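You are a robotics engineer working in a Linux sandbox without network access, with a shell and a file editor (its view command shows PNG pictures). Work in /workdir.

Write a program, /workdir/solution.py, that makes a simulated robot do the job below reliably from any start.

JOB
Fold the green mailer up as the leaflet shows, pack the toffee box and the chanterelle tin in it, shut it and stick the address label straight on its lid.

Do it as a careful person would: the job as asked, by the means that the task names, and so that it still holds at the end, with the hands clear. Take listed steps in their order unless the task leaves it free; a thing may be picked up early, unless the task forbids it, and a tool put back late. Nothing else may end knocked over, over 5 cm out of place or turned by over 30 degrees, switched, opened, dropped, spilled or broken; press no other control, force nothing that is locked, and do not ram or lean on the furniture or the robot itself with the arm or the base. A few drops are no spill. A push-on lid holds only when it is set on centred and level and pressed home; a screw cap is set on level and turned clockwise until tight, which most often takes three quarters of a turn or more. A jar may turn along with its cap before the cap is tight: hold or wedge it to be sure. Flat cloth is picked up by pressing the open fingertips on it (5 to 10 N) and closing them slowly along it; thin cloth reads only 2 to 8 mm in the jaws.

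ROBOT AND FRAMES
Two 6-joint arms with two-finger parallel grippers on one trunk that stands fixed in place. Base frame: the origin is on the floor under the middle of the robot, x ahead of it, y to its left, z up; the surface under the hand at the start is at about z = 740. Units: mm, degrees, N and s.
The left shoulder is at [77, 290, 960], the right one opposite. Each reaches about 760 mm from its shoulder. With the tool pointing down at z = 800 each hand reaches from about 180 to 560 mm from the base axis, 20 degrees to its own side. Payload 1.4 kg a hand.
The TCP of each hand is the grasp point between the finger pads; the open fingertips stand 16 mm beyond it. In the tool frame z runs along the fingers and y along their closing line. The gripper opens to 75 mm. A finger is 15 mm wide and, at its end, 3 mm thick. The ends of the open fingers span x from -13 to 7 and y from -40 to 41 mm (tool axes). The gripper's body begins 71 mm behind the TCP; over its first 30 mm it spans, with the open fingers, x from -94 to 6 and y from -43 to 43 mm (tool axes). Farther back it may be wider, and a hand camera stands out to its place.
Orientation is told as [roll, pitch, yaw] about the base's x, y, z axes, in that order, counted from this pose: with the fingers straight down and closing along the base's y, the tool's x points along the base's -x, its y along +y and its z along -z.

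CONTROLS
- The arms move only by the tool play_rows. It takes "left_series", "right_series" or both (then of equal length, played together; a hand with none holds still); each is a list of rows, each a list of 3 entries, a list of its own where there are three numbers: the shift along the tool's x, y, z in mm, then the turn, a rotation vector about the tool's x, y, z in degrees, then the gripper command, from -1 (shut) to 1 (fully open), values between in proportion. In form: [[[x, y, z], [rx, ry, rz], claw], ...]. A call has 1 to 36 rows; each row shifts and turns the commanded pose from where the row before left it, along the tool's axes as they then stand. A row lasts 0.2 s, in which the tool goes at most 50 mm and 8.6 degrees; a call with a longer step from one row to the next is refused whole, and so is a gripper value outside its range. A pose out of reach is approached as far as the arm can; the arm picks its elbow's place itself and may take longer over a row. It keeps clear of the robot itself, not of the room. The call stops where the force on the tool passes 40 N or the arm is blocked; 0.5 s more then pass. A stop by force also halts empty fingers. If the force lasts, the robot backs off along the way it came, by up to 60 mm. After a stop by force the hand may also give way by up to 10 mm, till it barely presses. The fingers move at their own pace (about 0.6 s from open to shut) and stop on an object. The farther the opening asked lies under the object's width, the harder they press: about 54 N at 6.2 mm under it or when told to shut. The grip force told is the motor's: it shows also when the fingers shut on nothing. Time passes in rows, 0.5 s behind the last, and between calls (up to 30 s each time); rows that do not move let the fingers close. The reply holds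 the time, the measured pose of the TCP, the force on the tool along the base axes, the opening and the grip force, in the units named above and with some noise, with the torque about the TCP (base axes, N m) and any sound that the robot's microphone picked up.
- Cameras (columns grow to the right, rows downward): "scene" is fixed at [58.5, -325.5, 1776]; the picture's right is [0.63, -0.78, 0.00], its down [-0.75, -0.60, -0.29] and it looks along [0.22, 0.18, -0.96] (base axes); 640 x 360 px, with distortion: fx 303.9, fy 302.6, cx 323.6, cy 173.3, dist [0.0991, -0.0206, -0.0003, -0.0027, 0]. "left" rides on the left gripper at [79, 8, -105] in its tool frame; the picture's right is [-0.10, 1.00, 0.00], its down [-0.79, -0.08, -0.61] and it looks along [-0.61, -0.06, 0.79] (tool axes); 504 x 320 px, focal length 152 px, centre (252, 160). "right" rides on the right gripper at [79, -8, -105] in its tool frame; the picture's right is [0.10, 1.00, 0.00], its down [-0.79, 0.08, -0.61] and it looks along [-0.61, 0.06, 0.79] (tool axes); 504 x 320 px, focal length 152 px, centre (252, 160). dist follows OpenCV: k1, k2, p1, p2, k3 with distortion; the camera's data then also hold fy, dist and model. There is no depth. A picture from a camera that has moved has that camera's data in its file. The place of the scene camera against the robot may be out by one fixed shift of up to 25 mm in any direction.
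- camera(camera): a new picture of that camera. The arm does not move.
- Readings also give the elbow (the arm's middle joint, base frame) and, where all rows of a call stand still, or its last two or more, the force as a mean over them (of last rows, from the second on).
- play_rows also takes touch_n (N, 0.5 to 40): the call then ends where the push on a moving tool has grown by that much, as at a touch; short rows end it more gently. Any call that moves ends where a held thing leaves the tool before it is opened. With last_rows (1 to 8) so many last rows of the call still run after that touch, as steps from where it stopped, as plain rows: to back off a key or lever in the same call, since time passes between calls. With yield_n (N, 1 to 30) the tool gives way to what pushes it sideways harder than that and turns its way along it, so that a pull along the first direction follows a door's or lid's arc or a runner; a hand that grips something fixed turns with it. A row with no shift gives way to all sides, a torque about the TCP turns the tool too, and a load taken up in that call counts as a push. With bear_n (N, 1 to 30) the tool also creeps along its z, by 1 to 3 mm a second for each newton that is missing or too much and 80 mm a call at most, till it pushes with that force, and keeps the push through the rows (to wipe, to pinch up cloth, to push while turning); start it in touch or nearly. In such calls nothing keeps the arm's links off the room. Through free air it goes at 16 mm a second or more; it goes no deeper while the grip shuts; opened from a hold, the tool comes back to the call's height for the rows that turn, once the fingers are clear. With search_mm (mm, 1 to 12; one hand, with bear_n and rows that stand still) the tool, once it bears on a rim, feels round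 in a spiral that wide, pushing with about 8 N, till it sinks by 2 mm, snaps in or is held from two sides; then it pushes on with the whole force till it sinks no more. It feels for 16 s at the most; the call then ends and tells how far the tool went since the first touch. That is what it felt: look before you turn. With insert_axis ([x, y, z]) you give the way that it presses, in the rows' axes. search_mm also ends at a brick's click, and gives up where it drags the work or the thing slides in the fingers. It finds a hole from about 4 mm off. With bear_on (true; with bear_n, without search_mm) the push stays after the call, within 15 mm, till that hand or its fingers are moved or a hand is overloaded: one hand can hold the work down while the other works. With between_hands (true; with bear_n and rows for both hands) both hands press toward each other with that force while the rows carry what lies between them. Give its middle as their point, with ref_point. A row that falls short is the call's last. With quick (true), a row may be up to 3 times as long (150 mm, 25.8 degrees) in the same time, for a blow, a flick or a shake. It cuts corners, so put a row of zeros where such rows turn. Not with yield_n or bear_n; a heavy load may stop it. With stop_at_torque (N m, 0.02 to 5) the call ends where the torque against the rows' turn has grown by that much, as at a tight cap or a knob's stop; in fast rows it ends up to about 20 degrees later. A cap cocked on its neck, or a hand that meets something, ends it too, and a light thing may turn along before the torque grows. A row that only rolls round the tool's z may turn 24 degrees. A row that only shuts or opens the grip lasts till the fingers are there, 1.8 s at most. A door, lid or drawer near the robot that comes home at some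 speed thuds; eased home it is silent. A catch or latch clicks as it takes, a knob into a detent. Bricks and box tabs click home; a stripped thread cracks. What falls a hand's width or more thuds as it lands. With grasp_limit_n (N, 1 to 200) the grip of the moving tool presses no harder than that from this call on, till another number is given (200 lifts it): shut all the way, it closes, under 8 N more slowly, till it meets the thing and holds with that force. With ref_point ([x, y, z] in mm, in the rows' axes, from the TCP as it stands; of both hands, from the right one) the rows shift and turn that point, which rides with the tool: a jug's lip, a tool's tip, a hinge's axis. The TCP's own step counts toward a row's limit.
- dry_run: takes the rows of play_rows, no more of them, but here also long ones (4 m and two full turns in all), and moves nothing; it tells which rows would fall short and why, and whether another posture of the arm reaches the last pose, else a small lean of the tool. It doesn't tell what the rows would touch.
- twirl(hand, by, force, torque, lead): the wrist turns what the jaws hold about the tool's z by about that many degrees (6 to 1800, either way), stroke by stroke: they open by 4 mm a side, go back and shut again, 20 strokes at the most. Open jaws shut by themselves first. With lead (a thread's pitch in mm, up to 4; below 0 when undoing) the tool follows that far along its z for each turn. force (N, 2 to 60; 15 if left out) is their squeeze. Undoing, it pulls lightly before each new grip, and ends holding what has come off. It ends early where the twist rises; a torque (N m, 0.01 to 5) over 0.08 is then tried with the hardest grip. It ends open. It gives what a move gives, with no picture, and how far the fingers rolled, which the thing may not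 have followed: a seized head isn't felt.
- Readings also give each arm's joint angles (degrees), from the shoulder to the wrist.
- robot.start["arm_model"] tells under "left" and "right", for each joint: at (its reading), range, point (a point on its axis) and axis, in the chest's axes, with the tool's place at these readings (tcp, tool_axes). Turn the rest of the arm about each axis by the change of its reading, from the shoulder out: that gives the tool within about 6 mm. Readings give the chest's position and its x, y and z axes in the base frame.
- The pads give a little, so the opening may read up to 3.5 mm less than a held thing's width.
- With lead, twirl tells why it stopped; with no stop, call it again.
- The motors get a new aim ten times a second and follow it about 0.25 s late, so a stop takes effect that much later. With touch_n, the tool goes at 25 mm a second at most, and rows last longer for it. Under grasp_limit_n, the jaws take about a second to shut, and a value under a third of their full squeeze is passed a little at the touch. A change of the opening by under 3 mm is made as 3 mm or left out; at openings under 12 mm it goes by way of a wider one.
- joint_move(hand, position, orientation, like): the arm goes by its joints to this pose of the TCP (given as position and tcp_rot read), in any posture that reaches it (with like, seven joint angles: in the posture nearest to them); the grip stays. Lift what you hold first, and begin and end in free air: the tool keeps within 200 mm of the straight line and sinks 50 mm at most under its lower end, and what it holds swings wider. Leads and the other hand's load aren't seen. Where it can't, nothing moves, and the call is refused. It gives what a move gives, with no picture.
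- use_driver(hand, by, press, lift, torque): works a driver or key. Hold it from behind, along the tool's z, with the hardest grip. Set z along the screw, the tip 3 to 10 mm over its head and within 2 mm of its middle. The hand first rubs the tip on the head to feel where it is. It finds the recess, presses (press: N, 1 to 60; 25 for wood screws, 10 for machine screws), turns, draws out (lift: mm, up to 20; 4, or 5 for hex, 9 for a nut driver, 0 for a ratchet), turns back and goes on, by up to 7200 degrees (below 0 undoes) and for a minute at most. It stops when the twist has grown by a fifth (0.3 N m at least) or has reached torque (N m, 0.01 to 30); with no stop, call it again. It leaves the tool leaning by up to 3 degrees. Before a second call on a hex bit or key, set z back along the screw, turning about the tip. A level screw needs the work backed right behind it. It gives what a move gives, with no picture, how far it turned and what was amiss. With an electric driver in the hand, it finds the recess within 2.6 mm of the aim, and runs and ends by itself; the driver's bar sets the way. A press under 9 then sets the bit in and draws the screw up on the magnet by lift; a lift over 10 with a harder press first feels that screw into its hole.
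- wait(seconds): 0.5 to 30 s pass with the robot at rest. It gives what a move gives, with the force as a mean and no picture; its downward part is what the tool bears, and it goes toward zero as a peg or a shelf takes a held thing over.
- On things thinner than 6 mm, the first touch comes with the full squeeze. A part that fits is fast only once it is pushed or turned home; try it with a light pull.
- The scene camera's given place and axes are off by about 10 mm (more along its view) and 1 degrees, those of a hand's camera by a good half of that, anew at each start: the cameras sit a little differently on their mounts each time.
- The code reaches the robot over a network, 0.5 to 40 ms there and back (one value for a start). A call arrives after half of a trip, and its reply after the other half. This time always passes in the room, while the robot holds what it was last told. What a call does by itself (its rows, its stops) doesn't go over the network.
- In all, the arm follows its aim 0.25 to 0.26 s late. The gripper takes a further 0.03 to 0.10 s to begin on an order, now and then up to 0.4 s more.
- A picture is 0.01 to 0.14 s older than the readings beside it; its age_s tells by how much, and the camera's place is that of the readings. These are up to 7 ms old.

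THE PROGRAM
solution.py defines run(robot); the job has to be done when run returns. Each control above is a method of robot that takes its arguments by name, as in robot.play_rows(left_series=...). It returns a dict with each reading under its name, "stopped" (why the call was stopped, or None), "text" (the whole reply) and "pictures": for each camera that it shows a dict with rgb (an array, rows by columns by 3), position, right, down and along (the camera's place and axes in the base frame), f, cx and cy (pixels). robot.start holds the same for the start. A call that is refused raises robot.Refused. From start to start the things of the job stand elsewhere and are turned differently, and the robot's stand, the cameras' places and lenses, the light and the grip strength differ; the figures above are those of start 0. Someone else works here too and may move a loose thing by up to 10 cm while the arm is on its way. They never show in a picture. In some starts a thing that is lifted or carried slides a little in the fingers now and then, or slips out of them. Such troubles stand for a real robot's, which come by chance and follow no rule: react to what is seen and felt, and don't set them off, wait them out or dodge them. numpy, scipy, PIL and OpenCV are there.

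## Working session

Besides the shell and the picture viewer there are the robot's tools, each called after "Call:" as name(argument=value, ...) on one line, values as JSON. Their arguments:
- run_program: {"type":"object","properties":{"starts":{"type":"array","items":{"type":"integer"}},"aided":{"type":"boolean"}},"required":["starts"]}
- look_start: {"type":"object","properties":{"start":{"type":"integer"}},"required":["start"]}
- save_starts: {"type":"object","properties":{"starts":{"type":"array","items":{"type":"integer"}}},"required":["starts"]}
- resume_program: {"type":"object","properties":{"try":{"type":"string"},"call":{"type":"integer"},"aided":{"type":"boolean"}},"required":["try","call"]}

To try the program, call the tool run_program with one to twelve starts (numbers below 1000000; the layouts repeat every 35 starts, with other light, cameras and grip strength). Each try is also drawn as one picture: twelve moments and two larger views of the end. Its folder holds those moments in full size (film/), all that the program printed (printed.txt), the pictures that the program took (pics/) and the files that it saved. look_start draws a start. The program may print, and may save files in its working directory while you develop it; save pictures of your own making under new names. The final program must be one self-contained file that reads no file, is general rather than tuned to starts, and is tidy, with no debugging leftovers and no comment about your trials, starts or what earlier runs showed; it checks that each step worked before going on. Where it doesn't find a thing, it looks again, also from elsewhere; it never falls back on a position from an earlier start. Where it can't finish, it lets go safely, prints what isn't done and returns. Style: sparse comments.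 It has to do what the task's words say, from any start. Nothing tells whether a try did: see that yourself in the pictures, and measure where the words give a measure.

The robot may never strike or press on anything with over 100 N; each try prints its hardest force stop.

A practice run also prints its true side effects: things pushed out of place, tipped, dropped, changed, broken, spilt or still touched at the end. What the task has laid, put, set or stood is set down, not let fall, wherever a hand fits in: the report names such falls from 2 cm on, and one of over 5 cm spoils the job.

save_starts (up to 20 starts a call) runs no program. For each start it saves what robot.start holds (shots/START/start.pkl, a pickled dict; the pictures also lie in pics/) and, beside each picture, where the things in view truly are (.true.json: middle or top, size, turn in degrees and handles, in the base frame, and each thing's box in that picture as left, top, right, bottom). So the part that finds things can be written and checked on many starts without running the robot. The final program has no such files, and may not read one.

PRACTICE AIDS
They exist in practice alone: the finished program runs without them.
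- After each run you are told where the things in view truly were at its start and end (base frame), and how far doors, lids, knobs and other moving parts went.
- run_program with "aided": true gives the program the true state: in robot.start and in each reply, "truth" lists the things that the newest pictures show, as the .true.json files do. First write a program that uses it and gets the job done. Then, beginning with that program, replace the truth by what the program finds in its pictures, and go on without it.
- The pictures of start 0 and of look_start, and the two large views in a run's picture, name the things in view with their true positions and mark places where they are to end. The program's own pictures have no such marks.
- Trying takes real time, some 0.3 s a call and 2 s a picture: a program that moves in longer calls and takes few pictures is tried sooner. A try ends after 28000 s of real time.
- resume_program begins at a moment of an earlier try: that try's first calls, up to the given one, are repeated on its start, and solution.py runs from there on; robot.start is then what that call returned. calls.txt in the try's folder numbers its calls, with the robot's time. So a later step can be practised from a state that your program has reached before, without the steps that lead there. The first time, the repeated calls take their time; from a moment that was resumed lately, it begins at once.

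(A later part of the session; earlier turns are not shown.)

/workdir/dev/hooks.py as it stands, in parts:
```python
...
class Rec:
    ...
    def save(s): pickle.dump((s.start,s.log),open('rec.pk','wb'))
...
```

```bash
cd /workdir; cat src/e_bench.py; grep -n "def peel" -A32 src/c_moves.py; grep -n "def lay_label" -A25 src/c_moves.py
```

```text
# ------------------------------------------------ looking and getting about

SURVEY = [pose(*spec, gap=OPEN) for spec in (
    ((300, 140, 220), 0, 0, 0), ((290, 300, 190), -5, 0, 0), ((420, 360, 170), 0, 0, -30),
    ((470, 300, 160), 10, -15, 45), ((480, 230, 140), 25, 10, 100), ((420, 280, 130), 0, 48, 88),
    ((330, 220, 130), 5, 40, 20), ((420, 130, 140), 40, 10, 10), ((330, 170, 150), 0, 0, 45))]
WATCH = [((-70, 210, 170), 0, 10, 60), ((-110, 150, 210), 0, 0, 20), ((0, 250, 150), 0, 25, 85)]
HANGING = {LEFT: 25, RIGHT: 100}  # how far the goods and the label reach beyond the fingertips
SLIDING = 0.4  # friction of card on the table
SLIP = 0.3  # how much farther a fingertip goes than the blank that it drags
FEEDER = block(np.linspace(-57, 87, 9), np.linspace(-60, 60, 7), [0, -25, -50])
PRESSABLE = [((-52, -78), (275, 78)), ((-52, -220), (53, 220)), ((-52, -140), (99, 140))]
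PRESS_POINTS = lifted(grid(range(-30, 260, 35), range(-190, 191, 38)), 3)
FOLD_RANGES = {"front": range(0, 121, 8), "back": range(0, 121, 8), "lid": range(-56, 95, 7), "tuck": range(0, 150, 10),
               "ear": range(-70, 121, 10), "wing": range(0, 150, 10), "outer": range(0, 91, 10)}


def near(place, other, mm, deg):
    return norm(place[:2] - other[:2]) < mm and abs(wrap(place[2] - other[2])) < deg


def trails(points, places):
    """The ways of fingertips that drag the blank by these points, and how far they keep from its rim."""
    frames, local = [Frame.on_table(*place) for place in places], [points]
    for before, after in zip(frames, frames[1:]):
        local.append(local[-1] + SLIP * (local[-1] - after.local(before.world(local[-1]))))
    inside = np.max([-box_distance(np.array(local)[..., :2], *corners) for corners in PRESSABLE], axis=0)
    return np.stack([frame.world(p) for frame, p in zip(frames, local)], 1), inside.min(0)


def good_points(name, frame):
    length, width, height = GOODS[name]
    return frame.world(block(np.linspace(-0.5, 0.5, 7) * length, np.linspace(-0.5, 0.5, 4) * width, [height]))


class Bench:
    """Knows where things are and moves the hands among them."""

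    def __init__(self, robot):
        self.hands = Hands(robot)
        self.arms = {arm.side: arm for arm in self.hands.arms}
        self.mailer = self.label = self.site = None
        self.folds, self.goods = {}, {}
        self.worked = []  # folds that have been worked on since they were last seen
        self.holds = {}  # side: the stroke by which that hand holds the mailer
        self.loads = {}  # side: the poses that would put back what that hand carries
        self.handled = set()  # goods that have been picked up
        self.rolled = set()  # sides whose wall has been worked on

    def tour(self, poses):
        views = []
        for p in poses:
            self.hands.travel({arm: BASE.put([p], arm.side) for arm in self.hands.arms})
            views += [View(self.hands, arm) for arm in self.hands.arms]
        return views

    def look(self, unsure=(), anywhere=False):
        """Measures the mailer from where the hands are. unsure: folds that may stand at any angle."""
        views = [View(self.hands, arm) for side, arm in self.arms.items() if side not in self.holds]

        def fit(place):
            place, folds, count, share = fit_card(views, place, self.folds)
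            for name in unsure:
                folds[name] = scan_fold(views, Frame.on_table(*place), {name: 0, **folds}, name, FOLD_RANGES[name.split()[-1]])
            if unsure:
                place, folds, count, share = fit_card(views, place, folds)
            enough = 20 if near(place, self.mailer.place, 20, 8) else 100
            return share * (count > enough), Frame.on_table(*place), folds

        best = fit(self.mailer.place)
        for start in [self.mailer.place] + [None] * anywhere:
            if best[0] < 0.8:
                other = fit(find_card(views, self.folds, start))
                best = other if other[0] > best[0] + 0.03 else best
        if best[0] > 0.6:
            self.mailer, self.folds = best[1:]
        return best[0] > 0.6

    def locate(self, *unsure):
        """Looks, and if need be looks again from elsewhere; False if the hands had to move for that."""
        unsure = [*self.worked, *unsure]
        at_once = self.look(unsure) or self.look_around(unsure)
        self.worked = []
        return at_once

    def look_around(self, unsure=()):
        for spot in WATCH:
            for side in set(self.arms) - set(self.holds):
                self.stand_by(side, spot)
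            if self.look(unsure, anywhere=True):
                return False
        raise Setback("the mailer is not to be seen as it should be")

    def obstacles(self, side):
        return np.vstack([gripper_points([self.arms[-side].now]), self.label.world(FEEDER),
                          card_points(self.mailer, self.folds), card_points(self.mailer, self.folds, rim=False),
                          *(good_points(*good) for good in self.goods.items())])

    def fly(self, side, goal):
        """Takes a hand through the air to a pose, by a way that passes everything."""
        arm, points = self.arms[side], self.obstacles(side)
        start = arm.now._replace(gap=arm.goal.gap)
        goal = goal._replace(gap=0) if side in self.loads else goal
        below = HANGING[side] * (side in self.loads)

        def room(p):
            corners = gripper_points([p])
            return min(clearance(p, points), corners[:, 2].min() - TABLE, self.site.room(corners, feeder=False) + 10)

        def raised(p, height, back=0):
            p = shifted(p, -back * p.R[:, 2])
            return arm.eased([shifted(p, Z * max(0, TABLE + height - p.p[2]))])[0]

        aside = self.watch_pose(side, WATCH[0])._replace(gap=start.gap)
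        ways = [[goal]] + [[raised(start, height, back), *via, raised(goal, height, back), goal]
                           for via in ([], [aside]) for back in (0, 70) for height in (110, 170, 260)]
        needed, rated = min(20 + below, room(start), room(goal)) - 4, []
        for way in ways:
            rated.append(min(map(room, arm.sweep([start, *way]))))
            if rated[-1] >= needed:
                break
        if arm.margin([goal]) < 0 or not self.hands.travel({arm: ways[np.argmax(rated)]}):
            raise Setback(f"the {arm.name} hand did not get to its place")

    def watch_pose(self, side, spot, beyond=20):
        (dx, dy, z), *angles = spot
        x, y, _ = self.mailer.origin
        at = np.clip(x + dx, 270, 430), max(side * y + dy, beyond), z
        return self.arms[side].eased(BASE.put([pose(at, *angles, gap=OPEN)], side))[0]

    def stand_by(self, side, spot=WATCH[0]):
        self.fly(side, self.watch_pose(side, spot))

    def make_way(self, side, points):
        """Takes a hand aside if it is idle and near these points."""
        hand = gripper_points([self.arms[side].now])
        if side not in {*self.holds, *self.loads} and cKDTree(points[:, :2]).query(hand[:, :2])[0].min() < 55:
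            self.fly(side, self.watch_pose(side, WATCH[0], max(20, (side * points[:, 1]).max() + 160)))

    def approach(self, stroke):
        """Hovers for a stroke till the mailer is seen from there where it was expected."""
        poor_view = False
        for _ in range(4):
            expected = self.mailer.place
            self.make_way(-stroke.side, gripper_points(self.mailer.put(stroke.poses)))
            self.fly(stroke.side, self.mailer.put(stroke.hover)[0])
            if not self.look() and not poor_view:
                self.look_around()
                poor_view = near(self.mailer.place, expected, 20, 8)
            elif near(self.mailer.place, expected, 20, 8):
                return
        raise Setback("the mailer does not stay in place")

    def play(self, stroke, *parts, frame=None):
        arm = self.arms[stroke.side]
        if not self.hands.go(arm, (frame or self.mailer).put(sum(parts, [])), stroke.step):
            raise Setback(f"the {arm.name} hand was stopped")

    def drive(self, stroke, most, holder=None):
        arm = self.arms[stroke.side]
        if not self.hands.drive(arm, self.mailer.put(stroke.work), stroke.step, most, holder):
            self.play(stroke, [p for p in stroke.leave if not p.force.any()] or stroke.hover)
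            raise Setback(f"the {arm.name} hand was stopped")

    def perform(self, stroke, seconds, holder=None):
        """With a holder, the hand makes up in the end for what that one gave way."""
        self.approach(stroke)
        first = holder and holder.now
        self.play(stroke, stroke.hover, stroke.enter, stroke.work)
        if holder:
            self.play(stroke, self.mailer.put(stroke.work[-1:]), frame=holder.motion(first))
        self.hands.wait(seconds)
        self.play(stroke, stroke.leave)

    def hold(self, stroke, thickness=None):
        if self.holds.get(stroke.side) is stroke:
            return
        self.release(stroke.side)
        self.approach(stroke)
        self.play(stroke, stroke.hover, stroke.enter, stroke.work)
        self.holds[stroke.side] = stroke
        if thickness and not thickness[0] < self.arms[stroke.side].gap < thickness[1]:
            raise Setback("the jaws missed the card")

    def release(self, side):
        if side in self.holds:
            stroke = self.holds.pop(side)
            self.play(stroke, stroke.leave)

    def carry(self, side, place):
        """Slides the mailer over the table in the hand that pinches it."""
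        if near(self.mailer.place, place, 8, 3):
            return
        held, start = self.holds[side].work[-1], self.mailer.place
        way = interpolated([start, vec(*place[:2], start[2] + wrap(place[2] - start[2]))], (15, 15, 5))
        poses = [Frame.on_table(*p).put([held._replace(force=-3 * Z)])[0] for p in way[1:]]
        card = placed(card_points(LOCAL, self.folds), way).reshape(-1, 3)
        self.make_way(-side, np.vstack([gripper_points(poses), card[card[:, 2] > self.arms[-side].now.p[2] - 30]]))
        self.mailer = Frame.on_table(*place)
        if not self.hands.go(self.arms[side], poses + self.mailer.put([held])):
            self.mailer = Frame.on_table(*way[np.argmin(norm([p.p - self.arms[side].now.p for p in poses]))])
            raise Setback("the mailer could not be moved on")

    def on_blank(self, side, way, height=0, down=0):
        """A fingertip along a way over the blank; leaning, it presses softly."""
        tips = (way + (height - TABLE) * Z) * (1, side, 1)
        steps = np.diff(tips, axis=0, prepend=tips[:1])
        poses = [pose(p, np.interp(p[0], [220, 360], [-25, 5]), 35, force=down * (SLIDING * step / (norm(step) + 1) - Z))
                 for p, step in zip(tips, steps)]
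        return [self.arms[side].eased([p])[0] for p in BASE.put(poses, side)]

    def press_points(self, leg):
        """The best two points to drag the blank by along this leg, and how well they will do."""
        def rate(side, way):
            poses = self.on_blank(side, way)
            return min(2 * self.arms[side].margin(poses), self.site.room(gripper_points(poses)),
                       self.site.inland(way).min() - 25, 15)

        ways, inside = trails(PRESS_POINTS, leg)
        usable = inside > min(14, np.sort(inside)[-8])
        points, ways = PRESS_POINTS[usable], ways[usable][:, np.linspace(0, len(leg) - 1, 4).astype(int)]
        left, right = (np.minimum([rate(side, way) for way in ways], inside[usable] - 8) for side in (LEFT, RIGHT))
        abreast, apart = (ways[:, None] - ways)[..., 1].min(2), norm(points[:, None] - points)
        score = np.minimum(np.minimum.outer(left, right), np.minimum(abreast - 100, (apart - 170) / 4)) + apart / 100
        return score.max(), points[list(np.unravel_index(score.argmax(), score.shape))]

    def drag(self, place):
        """Slides the flat blank under two fingertips, leg by leg."""
        def tips(side, part, *how):
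            return self.on_blank(side, ways[side][part], *how)

        def together(step, *parts):
            paths = {arm: sum((tips(side, *part) for part in parts), []) for side, arm in self.arms.items()}
            if not self.hands.go_both(paths, step):
                raise Setback("the blank could not be moved")

        first, whole, last = slice(1), slice(None), slice(-1, None)
        for done in range(9):
            if near(self.mailer.place, place, 14 + 2 * done, 5 + done / 2):
                return
            route = self.site.route(self.mailer.place, place, self.folds, self.goods.values())
            spun = np.abs(route[:, 2] - route[0, 2])
            legs = [route[spun <= most] for most in (90, 70, 50, 25)]
            options = [(*self.press_points(leg), leg) for leg in {len(leg): leg for leg in legs}.values()]
            _, points, leg = max(options, key=lambda option: min(option[0], 8) + abs(option[2][-1, 2] - route[0, 2]) / 20)
            ways = dict(zip((LEFT, RIGHT), trails(points, leg)[0]))
            for side in sorted(self.arms, key=lambda side: side * (self.arms[side].now.p - ways[side][0])[1]):
                self.fly(side, tips(side, first, 70)[0])
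            if not (self.locate() and near(self.mailer.place, leg[0], 15, 6)):
                continue
            leg[0] += (*(self.mailer.place - leg[0])[:2], wrap(self.mailer.heading - leg[0, 2]))
            ways = dict(zip((LEFT, RIGHT), trails(points, leg)[0]))
            together(8, (first, 12), (first, 0), (first, 0, 8))
            self.mailer = Frame.on_table(*leg[len(leg) // 2])
            together(15, (whole, 0, 8))
            self.mailer = Frame.on_table(*leg[-1])
            together(12, (last, 0, 4), (last, 0), (last, 8), (last, 70))
            self.locate()
        raise Setback("the blank does not get to its place")

    def shove(self, place):
        """Slides the shut box between two fingertips."""
        def tips(side, places, *how):
            return [self.arms[side].eased(Frame.on_table(*p).put([beside_box(*how)], side))[0] for p in places]

        def together(*legs):
            paths = {arm: sum((tips(side, *leg) for leg in legs), []) for side, arm in self.arms.items()}
            if not self.hands.go_both(paths, 10):
                raise Setback("the box could not be moved")

        for side in self.arms:
            self.fly(side, tips(side, [self.mailer.place], 25, 110)[0])
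        self.locate()
        way = interpolated([self.mailer.place, place], (15, 15, 5))
        together((way[:1], 25, 110), (way[:1], 15, 25), (way[:1], 0, 25, 2), (way, 0, 25, 5))
        together((way[-1:], 0, 25), (way[-1:], 15, 25), (way[-1:], 25, 110))
        self.mailer = Frame.on_table(*place)
        self.locate()

    def withdraw(self):
        """Lets go of the mailer, puts back what is carried and takes both hands clear."""
        for side, arm in self.arms.items():
            if side in self.loads:
                continue
            here = arm.now._replace(gap=min(arm.gap + 25, OPEN) if arm.gap > 1 else 0)
            self.hands.go(arm, [here], grasp_limit_n=200)
            self.hands.go(arm, arm.eased([shifted(here, 15 * Z - 60 * here.R[:, 2])]))
        self.holds = {}
        for side, poses in list(self.loads.items()):
            self.fly(side, poses[0])
            self.hands.go(self.arms[side], poses, 10)
            del self.loads[side]
        for side in self.arms:
            self.stand_by(side)


244:def peel(pitch, yaw):
245-    """In the label's frame: the near finger bends the tab up, the jaws take it and draw the label off."""
246-    def at(x, z, gap):
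247-        return pose((TAB - LABEL_LENGTH / 2 + x, 0, z), pitch, 0, yaw, gap, finger=-np.sign(yaw))
248-
249-    if pitch < 25:
250-        under = [at(-34, 70, OPEN), at(-33, -13, OPEN), at(-23, -13, OPEN), at(-20, -9, 68), at(-17, -5, 58), at(-14, -2, 46)]
251-    else:
252-        under = [at(-42, 70, 60), at(-38, -18, 60), at(-18, -18, 60), at(-14, -8, 50)]
253-    return Stroke(RIGHT, under[:1], under[1:], [at(-10, 0, 35), at(-6, 5, 20), at(-4, 7, 10), at(-3, 7, 0)],
254-                  [at(-3, 20, 0), at(10, 50, 0), at(35, 85, 0), at(35, 130, 0)], step=5)
255-
256-
257-def push_feeder(corner):
258-    """In the label's frame: pushes on the feeder's front, beside the tab."""
259-    def at(x, z, push=0):
260-        return pose((FEEDER_FRONT + x, -53 * corner, z), -18, 0, 90 * corner, force=(push, 0, 0))
261-    return Stroke(RIGHT, [at(15, 70)], [at(-8, 15), at(-14, -11), at(-8, -11)], [at(x, -11, 6) for x in range(-5, 50, 5)],
262-                  [at(-5, -11), at(0, 10), at(20, 70)], step=8)
263-
264-
265-LABEL_PLACE = vec(0, -19, LID_HEIGHT)
266-
267-
268-def lay_label(yaw):
269-    """The hanging label's far edge sticks first; the hand then sinks toward the front and slips off."""
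270-    R = LOCAL.put([pose((0, 0, 0), 25, 0, yaw)], RIGHT)[0].R
271-    touch = (LABEL_PLACE + X * LABEL_LENGTH / 2 - R @ (97 * Z)) * (1, -1, 1)
272-
273-    def at(x, z, gap=0):
274-        return pose((touch[0] + x, touch[1], LID_HEIGHT + z), 25, 0, yaw, gap)
275-
276-    high = touch[2] - LID_HEIGHT
268:def lay_label(yaw):
269-    """The hanging label's far edge sticks first; the hand then sinks toward the front and slips off."""
270-    R = LOCAL.put([pose((0, 0, 0), 25, 0, yaw)], RIGHT)[0].R
271-    touch = (LABEL_PLACE + X * LABEL_LENGTH / 2 - R @ (97 * Z)) * (1, -1, 1)
272-
273-    def at(x, z, gap=0):
274-        return pose((touch[0] + x, touch[1], LID_HEIGHT + z), 25, 0, yaw, gap)
275-
276-    high = touch[2] - LID_HEIGHT
277-    return Stroke(RIGHT, [at(0, high + 30)], [at(0, high + 8), at(0, high - 3)],
278-                  [at(-10, 75), at(-24, 53), at(-36, 32), at(-44, 17)],
279-                  [at(-44, 17, 16), at(-58, 11, 16), at(-66, 9, 16), at(-90, 9, 16), at(-110, 70, 16)], step=4)
280-
281-
282-def on_lid(x, y, z, down=0):
283-    return pose((x, y, LID_HEIGHT + z), 0, 55, 90, force=(0, 0, -down))
284-
285-
286-BOX_HOLD = Stroke(LEFT, [on_lid(35, 130, 70)], [on_lid(35, 62, 12), on_lid(35, 62, -2)], [on_lid(35, 62, -2, 12)],
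287-                  [on_lid(35, 62, -2), on_lid(35, 70, 40)], step=8)
288-
289-
290-def wipe(across):
291-    y = LABEL_PLACE[1] + across
292-    return Stroke(LEFT, [on_lid(45, y, 30)], [on_lid(45, y, 5), on_lid(45, y, 0, 6)], [on_lid(-50, y, 0, 6)],
293-                  [on_lid(-50, y, 30)], step=10)
```

```bash
cd /workdir; sed -n 370,395p runs/110_start222/calls.txt | cut -c1-250; cat runs/110_start222/printed.txt; ls runs/110_start222/pics | tail -60 | tr '\n' ' '
```

```text
370 799.1 s camera
371 801.7 s play_rows
372 801.7 s camera
373 801.8 s camera
374 806.3 s play_rows
375 808.8 s play_rows
376 808.9 s camera
377 810.2 s play_rows
378 816.0 s play_rows
379 816.8 s play_rows
380 818.4 s play_rows
381 819.1 s play_rows
382 820.9 s play_rows
383 823.8 s play_rows
384 826.4 s play_rows
385 826.4 s camera
386 826.5 s camera
387 828.8 s play_rows
388 828.8 s camera
389 828.9 s camera
390 833.7 s play_rows
391 836.3 s play_rows
392 836.3 s camera
393 840.2 s play_rows
394 840.3 s camera
395 842.5 s play_rows
Setback: the jaws missed the chanterelle tin.
Setback: the right hand was stopped.
Setback: the label is not to be seen on its feeder.
Setback: the label is not to be seen on its feeder.
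Setback: the label is not to be seen on its feeder.
Setback: the label is not to be seen on its feeder.
Not done: stick the label on; rub the label down.
443_right.json 443_right.png 445_right.json 445_right.png 447_right.json 447_right.png 454_left.json 454_left.png 455_right.json 455_right.png 457_left.json 457_left.png 458_right.json 458_right.png 461_right.json 461_right.png 463_right.json 463_right.png 465_right.json 465_right.png 467_right.json 467_right.png 469_right.json 469_right.png 477_left.json 477_left.png 478_right.json 478_right.png 480_left.json 480_left.png 481_right.json 481_right.png 484_right.json 484_right.png 486_right.json 486_right.png 488_right.json 488_right.png 490_right.json 490_right.png 492_right.json 492_right.png 499_left.json 499_left.png 500_right.json 500_right.png 502_left.json 502_left.png 503_right.json 503_right.png 507_right.json 507_right.png 509_right.json 509_right.png 511_right.json 511_right.png 513_right.json 513_right.png 515_right.json 515_right.png 
```

```bash
cd /workdir; ls runs/110_start222; cat dev/harness.py; ls dev; ls runs/110_start222/pics | grep -E '^(41|42|43)' | tr '\n' ' '; ls runs | grep -E 'start(12|47|82|117|152|187)$'
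```

```text
calls.txt
film
film.png
pics
printed.txt
solution.py
# dev solution: exec'd from solution.py. Pickles the Job after each step so that resume_program can go on from there.
import sys,importlib,numpy as np
sys.path.insert(0,'/workdir'); sys.dont_write_bytecode=True
import main; importlib.reload(main)
exec(open('/workdir/dev/hooks.py').read())
from main import *
LOG=open('log.txt','w')
def log(*a): print(*a,file=LOG,flush=True)
def short(n): return ''.join(w[0] for w in n.split()) if ' ' in n else n[:2]
TN={'front':'front wall','back':'back wall','lid':'lid','tuck':'tuck flap'}
for h in('left','right'): TN.update({f'{h} front ear':f'{h} front ear',f'{h} back ear':f'{h} back ear',f'{h} wing':f'{h} lid wing',f'{h} outer':f'{h} outer wall',f'{h} ridge':f'{h} wall top',f'{h} inner':f'{h} inner wall'})
def truth(r):
    m=r.truth.get('green mailer'); return np.array([*m['centre'][:2],wrap(m['yaw']+90)]) if m else np.zeros(3)
def tfolds(r): return ' '.join(f"{short(k)}{r.truth[v]['now']:.0f}" for k,v in TN.items() if v in r.truth and abs(r.truth[v]['now'])>1)
_fit=main.fit_card; FIT=[]
VIEWS=[]
def fit_card2(*a):
    o=_fit(*a); FIT.append(o); VIEWS[:]=a[0]; return o
main.fit_card=fit_card2
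_look=Bench.look
def look(s,scans=(),anywhere=False):
    FIT.clear(); t0=time.time(); before=s.mailer.place; f0=dict(s.folds); ok=_look(s,scans,anywhere); r=s.hands.robot; e=s.mailer.place-truth(r); e[2]=wrap(e[2]); d=s.mailer.place-before; d[2]=wrap(d[2])
    log(f' [{r.n}] look',ok,s.mailer.place.round(),'d',d.round(),'err',e.round(),[(int(f[2]),round(float(f[3]),2)) for f in FIT],
        ' '.join(f"{short(k)}{v:.0f}/{r.truth.get(TN[k],{}).get('now',np.nan):.0f}" for k,v in s.folds.items() if k.split()[-1] not in('ridge','inner')))
    pickle.dump(dict(views=[(v.arm,v.joints,v.rgb.astype(np.uint8),v.hidden,v.table,v.focal,v.centre) for v in VIEWS],before=before,f0=f0,place=s.mailer.place,folds=s.folds,scans=scans,truth=r.truth),open(f'look{r.n}.pk','wb'))
    return ok
Bench.look=look
_play=Hands.play
def play(s,paths,**k):
    ok=_play(s,paths,**k); r=s.robot
    for a in paths:
        if np.linalg.norm(a.goal.force)>0 or not ok:
            log(f' [{r.n}]',a.name[0],'' if ok else 'FAILED','off',(a.now.p-a.goal.p).round(1),'F',a.goal.force.round(),'felt',np.round(r.last.get(a.name+'_contact_force',[0])),'gap',a.gap)
    return ok
Hands.play=play
def labinfo(r):
    t=r.truth['address label']; M=Frame.on_table(*truth(r)); return f"label {M.local(t['centre']).round()} {wrap(t['yaw']+90-M.heading)} {t['foot_top_z']} lid {r.truth['lid']['now']}"
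def goodsinfo(r):
    M=Frame.on_table(*truth(r)); return ' '.join(f"{n[:3]}{M.local(r.truth[n]['centre']).round()}{wrap(r.truth[n]['yaw']-M.heading):.0f}" for n in GOODS if n in r.truth)
def mprint(*a): log('!!',f'[{RR[0].n}]',*a)
main.print=mprint; RR=[None]
_sg=Job.see_good
def see_good(s,name):
    o=_sg(s,name); r=s.hands.robot; t=r.truth[name]; log(f' [{r.n}] good',name[:3],o,s.goods[name].place.round(),'err',(s.goods[name].origin[:2]-t['centre'][:2]).round(),round((s.goods[name].heading-t['yaw']+90)%180-90)); return o
Job.see_good=see_good
_sl=Job.see_label
def see_label(s):
    o=_sl(s); r=s.hands.robot; t=r.truth['address label']; log(f' [{r.n}] label',o,s.label.place.round(),'err',(s.label.origin[:2]-t['centre'][:2]).round(),round(wrap(s.label.heading-t['yaw']-90),1),s.peeling()); return o
Job.see_label=see_label
_w=View.whiteness
def whiteness(s,l): o=_w(s,l); log('  whiteness',round(o,2)); return o
View.whiteness=whiteness
def dev(robot,last=99,state=None):
    if state:
        d=sorted(glob.glob(f'/workdir/runs/{state[0]:03d}_*'+(f'start{state[2]}' if len(state)>2 else '')))[0]
        job,n,tr=pickle.load(open(f'{d}/step{state[1]}.pk','rb')); r=Rec(robot,n); r.truth={**tr,**r.truth}; job.hands.robot=r; first=state[1]+1
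        for a in job.hands.arms: a.table=getattr(a,'table',np.array([215,196,166.] if a.side>0 else [175,163,137.]))
        if not hasattr(job.site,'edges'): job.site.edges=np.array([[-1,0,255.],[0,1,-430]])
        for side,k in job.holds.items():
            for v in vars(main).values():
                if isinstance(v,Stroke) and v.side==k.side and len(v.poses)==len(k.poses) and np.allclose([p.p for p in v.poses],[p.p for p in k.poses]): job.holds[side]=v
    else: r=Rec(robot); job=Job(r); first=0
    RR[0]=r
    if not hasattr(job,'rolled'): job.rolled=set()
    if 'walls' in getattr(job,'places',{}): job.places['nudging']=job.places['front wall']=job.places['back wall']=job.places['walls']
    try:
        for i,(what,step) in list(enumerate(job.steps()))[first:last+1]:
            t0=time.time(); log('==',i,what); ok=job.attempt(step)
            log('##',i,'ok' if ok else 'FAIL',f'@{r.n} {time.time()-t0:.0f}s',truth(r),tfolds(r) if i>1 else '',labinfo(r) if i>11 else '',goodsinfo(r) if i in(8,9) else '')
            if not ok or i==min(last,len(job.steps())-1): print(i,'ok' if ok else 'FAIL',r.n,labinfo(r) if i>11 else '')
            if i==0 and ok: log({k:v.round() for k,v in job.places.items()},'label',job.label.place,{k:v.place for k,v in job.goods.items()},'err',job.mailer.place-truth(r))
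            if not ok: break
            job.hands.robot=None; pickle.dump((job,r.n,r.truth),open(f'step{i}.pk','wb')); job.hands.robot=r
        else:
            if last==99: job.attempt(job.withdraw)
    finally: r.save()
def auto(robot,last=99,states=()):
    """fresh start, or resume: picks the saved step (run,step,start) whose hands stand where the robot's do"""
    if 'arm_model' in robot.start and not states: return dev(robot,last)
    best=(1e9,None)
    for st in states:
        d=sorted(glob.glob(f'/workdir/runs/{st[0]:03d}_*start{st[2]}'))[0]; job=pickle.load(open(f'{d}/step{st[1]}.pk','rb'))[0]
        best=min(best,(sum(norm(a.reading[0]-a.reading[1]@TIP-robot.start[a.name+'_position']) for a in job.hands.arms),st))
    log('resume match',best)
    dev(robot,last,best[1] if best[0]<6 else None)
build.py
dry.py
fold.py
geo.py
harness.py
hooks.py
kin.py
lib.py
mock.py
mock2.py
ov.py
s2.py
s3.py
s4.py
s5.py
s6.py
s7.py
st.py
sub.py
sum.py
tr.py
view.py
vis.py
415_left.json 415_left.png 416_right.json 416_right.png 418_left.json 418_left.png 419_right.json 419_right.png 422_right.json 422_right.png 431_left.json 431_left.png 432_right.json 432_right.png 434_left.json 434_left.png 435_right.json 435_right.png 438_right.json 438_right.png 099_start47
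```

```bash
cd /workdir; cat /tmp/sub.py; cat /tmp/calls.py; cat /tmp/lb2.py; ls -t /tmp/*.py | head -30
```

```text
def sub(f,a,b):
    f='/workdir/src/'+[n for n in __import__('os').listdir('/workdir/src') if n.startswith(f)][0]
    s=open(f).read(); assert s.count(a)==1,(f,a,s.count(a)); open(f,'w').write(s.replace(a,b))
import sys
L=[l.split() for l in open(sys.argv[1]+'/calls.txt') if l[0].isdigit()]
a,b=map(int,sys.argv[2:4]); print(' '.join(f"{l[0]}:{l[1]}{l[3][0]}" for l in L[a-1:b]))
import sys; sys.path.insert(0,'/workdir')
import main; from main import *
exec(open('/workdir/dev/hooks.py').read())
for d in sorted(glob.glob('runs/*/step12.pk')):
    d=d[:-10]
    if int(d[5:8])<int(sys.argv[1]): continue
    try:
        job,n2,tr=pickle.load(open(d+'/step12.pk','rb'))
        st,lg=pickle.load(open(d+'/rec.pk','rb'))
    except Exception as e: print(d,e); continue
    T={}; out=[]; arm=job.hands.right; seq=[]
    for i,(name,kw,r) in enumerate(lg):
        T.update({t['name'].replace('green mailer ',''):t for t in r.get('truth',[])})
        if name!='camera' and 'right_position' in r: arm.read(r)
        if 'address label' in T and 'lid' in T:
            l=T['address label']; m=T['green mailer']; M=Frame.on_table(*m['centre'][:2],m['yaw']+90,62)
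            if name=='play_rows' and 'right_series' in kw and l['foot_top_z'][1]-l['foot_top_z'][0]>1 and l['centre'][2]>790 and norm(M.local(l['centre'])[:2])<70:
                seq.append(f"{M.local(l['centre']).round().astype(int)}z{l['foot_top_z'][0]-802:.0f}..{l['foot_top_z'][1]-802:.0f} t{(job.mailer.local(arm.now.p)-[0,0,62]).round().astype(int)[[0,2]]}")
    j=pickle.load(open(d+'/step12.pk','rb'))[0]
    print(d[5:],j.peeling(),'err',(j.mailer.origin-M.origin).round()[:2],' | '.join(seq[:4]))
/tmp/calls.py
/tmp/main_110.py
/tmp/e.py
/tmp/t60.py
/tmp/t61.py
/tmp/c3.py
/tmp/v1.py
/tmp/c2.py
/tmp/lb5.py
/tmp/c1.py
/tmp/e3.py
/tmp/c56.py
/tmp/e2.py
/tmp/c46.py
/tmp/e1.py
/tmp/lb4.py
/tmp/lb3.py
/tmp/lb2.py
/tmp/lb.py
/tmp/g56.py
/tmp/ear.py
/tmp/t59.py
/tmp/park.py
/tmp/sv.py
/tmp/r50.py
/tmp/r53.py
/tmp/r66.py
/tmp/gl.py
/tmp/tab2.py
/tmp/wr.py
```

```bash
cd /workdir; cat /tmp/e.py; echo ------; cat /tmp/e3.py | head -50; echo -----; cat dev/hooks.py; grep -l "take_label" runs/10*/solution.py | head
```

```text
exec(open('/tmp/sub.py').read())
sub('f','except Setback as trouble:','except (Setback, ValueError, self.hands.robot.Refused) as trouble:')
------
exec(open('/tmp/sub.py').read())
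sub('a','''    def give(self, goal, way):
''','''    def commanded(self, goal):
        return Pose(*self.forward(self.aim(goal))[:2], goal.gap, goal.force)

    def give(self, goal, way):
''')
sub('a','''        tips = [self.forward(self.aim(goal._replace(force=force)))[0] for force in (way, 0 * way)]
''','''        tips = [self.commanded(goal._replace(force=force)).p for force in (way, 0 * way)]
''')
sub('a','''            end = arm.forward(arm.aim(arm.goal))[:2]
''','''            end = arm.commanded(arm.goal)[:2]
''')
sub('d','''def thinned(''','''def platform_room(points):
    return box_distance(points, (-200, -430, PLATFORM_BOTTOM), (PLATFORM_FRONT, 430, PLATFORM_TOP)) - 15


def thinned(''')
sub('d','''        rooms = [self.far - points[..., 0] + 0.25 * (points[..., 2] - TABLE), points[..., 0] - 70,
                 box_distance(points, (-200, -430, PLATFORM_BOTTOM), (PLATFORM_FRONT, 430, PLATFORM_TOP)) - 15]
''','''        rooms = [self.far - points[..., 0] + 0.25 * (points[..., 2] - TABLE), points[..., 0] - 70, platform_room(points)]
''')
sub('c','''    return Stroke(RIGHT, [at(-42, 70, 60)], [at(-38, -18, 60), at(-18, -18, 60)],
                  [at(-14, -8, 50), at(-10, 0, 35), at(-6, 5, 20), at(-4, 7, 10), at(-3, 7, 0)],
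                  [at(-3, 20, 0), at(10, 50, 0), at(35, 85, 0), at(35, 130, 0)], step=5)
''','''
    if pitch < 25:
        under = [at(-34, 70, OPEN), at(-33, -13, OPEN), at(-23, -13, OPEN), at(-20, -9, 68), at(-17, -5, 58), at(-14, -2, 46)]
    else:
        under = [at(-42, 70, 60), at(-38, -18, 60), at(-18, -18, 60), at(-14, -8, 50)]
    return Stroke(RIGHT, under[:1], under[1:], [at(-10, 0, 35), at(-6, 5, 20), at(-4, 7, 10), at(-3, 7, 0)],
                  [at(-3, 20, 0), at(10, 50, 0), at(35, 85, 0), at(35, 130, 0)], step=5)


def push_feeder(corner):
    """In the label's frame: pushes on the feeder's front, beside the tab."""
    def at(x, z, push=0):
        return pose((FEEDER_FRONT + x, -53 * corner, z), -8, 0, -90 * corner, force=(push, 0, 0))
    return Stroke(RIGHT, [at(-14, 70)], [at(-14, -14), at(-5, -14)], [at(x, -14, 6) for x in range(-5, 45, 5)],
                  [at(-2, -14), at(-2, 70)], step=8)
''')
sub('b','''LABEL_LENGTH, LABEL_WIDTH, TAB, FEEDER_HEIGHT = 114, 76, 24, 75
''','''LABEL_LENGTH, LABEL_WIDTH, TAB = 114, 76, 24
FEEDER_FRONT, FEEDER_HEIGHT = -34, 75
''')
sub('f','''        """The pitch and yaw of the hand that best reach the label."""
        def rate(way):
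            poses = self.label.put(peel(*way).poses)
            margin = min(self.arms[RIGHT].margin(poses[:-1]), self.site.room(gripper_points(poses), feeder=False))
            return min(margin, 10) - abs(way[0] - 25) / 10 + way[1] / 60
-----
import pickle,glob,time,os
np.set_printoptions(precision=1,suppress=True,linewidth=170)
class Rec:
    def __init__(s,robot,n=0):
        s.r=robot; s.n=n; s.Refused=robot.Refused; s.log=[]; s.truth={}
        s.start=dict(robot.start); s.note(s.start)
        if 'arm_model' not in s.start: s.start['arm_model']=pickle.load(open('/workdir/shots/10/start.pkl','rb'))['arm_model']
    def note(s,r):
        s.last=r
        s.seen={t['name'].replace('green mailer ',''):t for t in r.get('truth',[])}; s.truth.update(s.seen)
    def __getattr__(s,name):
        if name.startswith('__'): raise AttributeError(name)
        def call(**kw):
            r=getattr(s.r,name)(**kw); s.n+=1; s.note(r)
            s.log.append((name,kw,r))
            extra=[l for l in r['text'].split('\n') if l and not l.startswith(('clock','left_','right_','chest','left joints','right joints','stops so far'))]
            if extra and name!='camera': log('  >',s.n,[e[:160] for e in extra])
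            return r
        return call
    def save(s): pickle.dump((s.start,s.log),open('rec.pk','wb'))
class Replay:
    Refused=RuntimeError
    def __init__(s,run):
        s.start,s.log=pickle.load(open(run+'/rec.pk','rb')); s.i=0
    def __getattr__(s,name):
        def call(**kw):
            n,k,r=s.log[s.i]; s.i+=1; assert n==name,(n,name,s.i); return r
        return call
runs/106_start105/solution.py
runs/106_start106/solution.py
runs/106_start126/solution.py
runs/107_start105/solution.py
runs/107_start106/solution.py
runs/107_start126/solution.py
```

```bash
cd /workdir; python3 -c "
from PIL import Image
ims=[Image.open(f'runs/110_start222/pics/{n}.png') for n in ('419_right','422_right','432_right','438_right')]
W,H=ims[0].size
o=Image.new('RGB',(W*2,H*2))
for i,m in enumerate(ims): o.paste(m,((i%2)*W,(i//2)*H))
o=o.resize((int(W*3),int(H*3)))
o.save('/tmp/v.png')"
```

```text
(no output)
```

View /tmp/v.png

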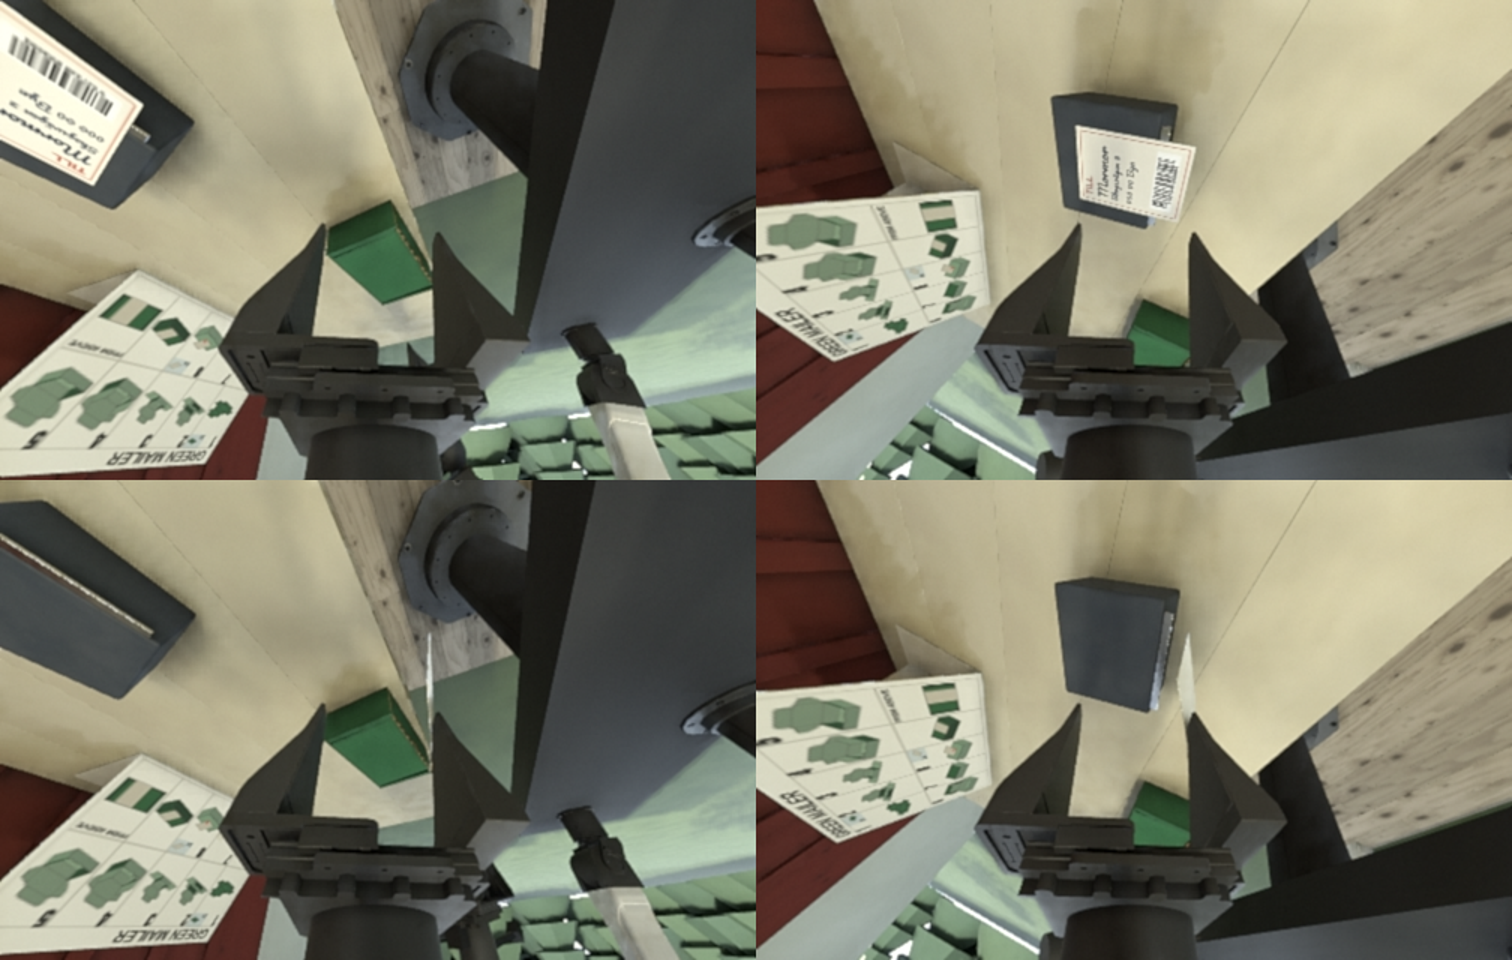

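```bash
cd /workdir; cat runs/107_start105/solution.py; echo ----; cat runs/106_start105/solution.py; grep -h "label True\|label False" runs/*start47/log.txt runs/*start12/log.txt runs/*start82/log.txt 2>/dev/null | head; cat src/d_plan.py
```

```text
exec(open('/workdir/dev/harness.py').read())
def run(robot):
    try: run2(robot)
    except Setback as e: print(e)
def run2(robot):
    r=Rec(robot); job=Job(r); RR[0]=r
    job.survey(); arm=job.arms[RIGHT]; H=job.hands
    def tr(w):
        t=r.truth.get('label feeder'); l=r.truth['address label']; log(w,'feeder',t and (t['centre'],t['yaw']),'label',l['centre'],l['yaw'],l['foot_top_z'],'tip',arm.now.p.round(),arm.gap)
    job.place_box=lambda s:0; job.hold=lambda s:0; tr('start')
    yaw=job.take_label(); tr('taken')
    dz={0:6,1:-6,2:0,3:0}[int(np.argmin([abs(job.label.origin[1]-y) for y in (-420,-363,-235,-445)]))]
    F=Frame.on_table(*((400,-20,0) if yaw>0 else (395,-85,14)),-61+dz); lay=lay_label(yaw); log('dz',dz)
    H.travel({arm:F.put(lay.hover)}); View(H,arm)
    job.play(lay,lay.hover,frame=F); tr('hover')
    for p in lay.enter+lay.work: job.play(lay,[p],frame=F); tr('  ')
    job.play(lay,lay.leave,frame=F); View(H,arm); tr('end')
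    r.save()
----
exec(open('/workdir/dev/harness.py').read())
def run(robot):
    r=Rec(robot); job=Job(r); RR[0]=r
    job.survey(); arm=job.arms[RIGHT]; H=job.hands
    def tr(w):
        t=r.truth.get('label feeder'); l=r.truth['address label']; log(w,'feeder',t and (t['centre'],t['yaw']),'label',l['centre'],l['yaw'],l['foot_top_z'],'tip',arm.now.p.round(),arm.gap)
    job.place_box=lambda s:0; job.hold=lambda s:0; tr('start')
    yaw=job.take_label(); tr('taken')
    dz={0:6,1:-6,2:0,3:0}[int(np.argmin([abs(job.label.origin[1]-y) for y in (-420,-363,-235,-445)]))]
    F=Frame.on_table(400,-20,0,-61+dz); lay=lay_label(yaw); log('dz',dz)
    H.travel({arm:F.put(lay.hover)}); View(H,arm)
    job.play(lay,lay.hover,frame=F); tr('hover')
    for p in lay.enter+lay.work: job.play(lay,[p],frame=F); tr('  ')
    job.play(lay,lay.leave,frame=F); View(H,arm); tr('end')
    r.save()
 [338] label True [ 510. -367.   12.] err [-23. -13.] -1.8 (25, 90)
# ------------------------------------------------------- where to do the work

def both_sides(**angles):
    return {f"{hand} {name.replace('_', ' ')}": angle for name, angle in angles.items() for hand in ("left", "right")}


WALLS_UP = {"front": 83, "back": 90, "lid": -35, "tuck": 10, **both_sides(front_ear=0, back_ear=-35)}
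EARS_IN = {**WALLS_UP, **both_sides(front_ear=85, back_ear=85)}
LOCKED = both_sides(outer=90, ridge=90, inner=90)
TRAY = {**EARS_IN, **LOCKED, "front": 90, "back": 89}
SHUT = {**TRAY, **both_sides(wing=90), "lid": 90, "tuck": 90}

Stage = namedtuple("Stage", "strokes folds headings carrier")
FACING, ACROSS = range(-45, 46, 5), range(70, 111, 5)
NUDGING = Stage([FRONT_HOLD, FRONT_NUDGE], {}, ACROSS, None)
STAGES = {
    "front wall": Stage([FRONT_HOLD, FRONT_RAISE, LEFT_PINCH], {}, ACROSS, None),
    "back wall": Stage([TUCK_HOLD, TUCK_NUDGE, BACK_HOLD, BACK_RAISE, crease_back(160)], {"front": 83}, ACROSS, LEFT_PINCH),
    "right ears": Stage([fold_ear(RIGHT, 1, -40), fold_ear(RIGHT, -1), RIGHT_PINCH], WALLS_UP, FACING, LEFT_PINCH),
    "left side": Stage([fold_ear(LEFT, 1, -40), fold_ear(LEFT, -1), level_ear(80), slip_under(LEFT),
                        roll_wall(LEFT), SIDE_HOLD],
                       EARS_IN, FACING, RIGHT_PINCH),
    "right side": Stage([slip_under(RIGHT), roll_wall(RIGHT)],
                        {**TRAY, "right outer": 0, "right ridge": 0, "right inner": 0}, FACING, SIDE_HOLD),
    "packing": Stage([lay_in(15, 3, 60), grab_lid(-30)], TRAY, FACING, SIDE_HOLD),
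    "flaps": Stage([fold_tuck(), fold_wing(LEFT), fold_wing(RIGHT)], {**TRAY, "lid": LID_WORK}, FACING, grab_lid(-30)),
    "shutting": Stage([BACKSTOP, tuck_in(0, 70), press_lid()], SHUT, FACING, fold_wing(LEFT)),
}


def labelling(yaw):
    return Stage([lay_label(yaw), BOX_HOLD, wipe(-24), wipe(24)], SHUT, FACING, None)


def stage_moves(stage):
    held = [(stage.carrier.side, stage.carrier.work[-1:] + stage.carrier.leave)] if stage.carrier else []
    return held + [(stroke.side, stroke.poses) for stroke in stage.strokes]


def placed(points, places):
    """Points of a frame on the table, for each of the frame's places (x, y, heading)."""
    return np.swapaxes(spins(places) @ points.T, 1, 2) + lifted(places[:, :2], TABLE)[:, None]


def spins(places):
    return Rotation.from_rotvec(places[:, 2:] * Z, degrees=True).as_matrix()


def box_distance(points, low, high):
    beyond = np.maximum(low - points, points - high)
    return norm(np.maximum(beyond, 0)) + np.minimum(beyond.max(-1), 0)


def platform_room(points):
    return box_distance(points, (-200, -430, PLATFORM_BOTTOM), (PLATFORM_FRONT, 430, PLATFORM_TOP)) - 15


def thinned(points, cell=14):
    return points[np.unique(np.round(points / cell), axis=0, return_index=True)[1]]


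class Site:
    """Rates places for the mailer by the arms' reach and by the room left to all that stands around."""

    def __init__(self, arms, label, edges, blank):
        self.arms, self.label, self.edges = arms, label, edges
        # The leaflet stands at the back of the table, somewhere beyond the blank.
        self.far = max(600, card_points(blank, {})[:, 0].max() + 20, 800 - self.inland(400 * X))

    def inland(self, points):
        return -(points[..., :2] @ self.edges[:, :2].T + self.edges[:, 2]).max(-1)

    def room(self, points, feeder=True):
        rooms = [self.far - points[..., 0] + 0.25 * (points[..., 2] - TABLE), points[..., 0] - 70, platform_room(points)]
        if feeder:
            local = self.label.local(points)
            rooms += [box_distance(local, (-35, -60, -200), (87, 60, 0)), box_distance(local, (-57, -38, -4), (0, 38, 4))]
        return np.min(rooms, axis=(0, -1))

    def reach(self, moves, places):
        margins = [self.arms[side].solve(placed(np.array([p.p for p in poses]), places),
                                         spins(places)[:, None] @ np.array([p.R for p in poses]))[1].min(1)
                   for side, poses in moves]
        return np.min(margins, axis=0)

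    @staticmethod
    def cloud(moves, folds):
        points = np.vstack([card_points(LOCAL, folds)] + [gripper_points(poses) for _, poses in moves])
        return thinned(points[(points[:, 2] < 125) | (points[:, 0] > 100)])

    def rate(self, moves, folds, places):
        score = 2 * np.minimum(self.reach(moves, places), 10) + np.minimum(self.inland(places) - 85, 0) / 2
        cloud = self.cloud(moves, folds)
        for part in np.array_split(np.arange(len(places)), len(places) // 100 + 1):
            score[part] += np.minimum(self.room(placed(cloud, places[part])), 20)
        return score

    def choose(self, stage, previous=None):
        moves = stage_moves(stage)
        places = grid(np.arange(350, 500, 12.0), np.arange(-200, 261, 15.0), stage.headings)
        liking = -np.abs(places - (385, -100, np.median(stage.headings))) @ (0.015, 0.012, 0.06)
        shortlist = np.argsort(-2 * np.minimum(self.reach(moves, places), 10) - liking)[:2500]
        places, score = places[shortlist], self.rate(moves, stage.folds, places[shortlist]) + liking[shortlist]
        if stage.carrier:
            best = np.argsort(-score)[:150]
            places, carry = places[best], [(stage.carrier.side, stage.carrier.work[-1:])]
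            way = [self.rate(carry, stage.folds, previous + (places - previous) * t) for t in (0.2, 0.4, 0.6, 0.8)]
            score = score[best] + np.min(way, axis=0)
        if previous is not None:
            score -= 0.02 * norm(places - previous)
        return places[score.argmax()]

    def route(self, start, goal, folds, goods=()):
        """Places from start to goal, turning about the blank's middle where there is room."""
        def middles(places, sign):
            return places + sign * (spins(places) @ (45 * X))

        rim, best = card_points(LOCAL, folds)[::2], (np.inf, None)
        spin = wrap(goal[2] - start[2])
        first, last = middles(np.array([start, goal]), 1)
        for heading in start[2] + spin, start[2] + spin - np.copysign(360, spin):
            end = vec(*last[:2], heading)
            vias = [[vec(x, y, start[2]), vec(x, y, heading)] for x, y in grid(range(320, 481, 15), range(-150, 281, 20))]
            for via in [[], *vias]:
                path = interpolated([first, *via, end])
                points = placed(rim, middles(path, -1))
                rooms = np.min([self.room(points)] + [norm(points - good.origin).min(1) - 55 for good in goods], axis=0)
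                cost = (20 * max(0, min(18, rooms[0], rooms[-1]) - rooms.min()) + np.maximum(18 - rooms, 0).mean()
                        + len(path) + 0.3 * points[..., 1].max() * (not goods) + np.maximum(150 - self.inland(path), 0).mean() / 2)
                best = min(best, (cost, middles(path, -1)), key=lambda option: option[0])
        return best[1]
```

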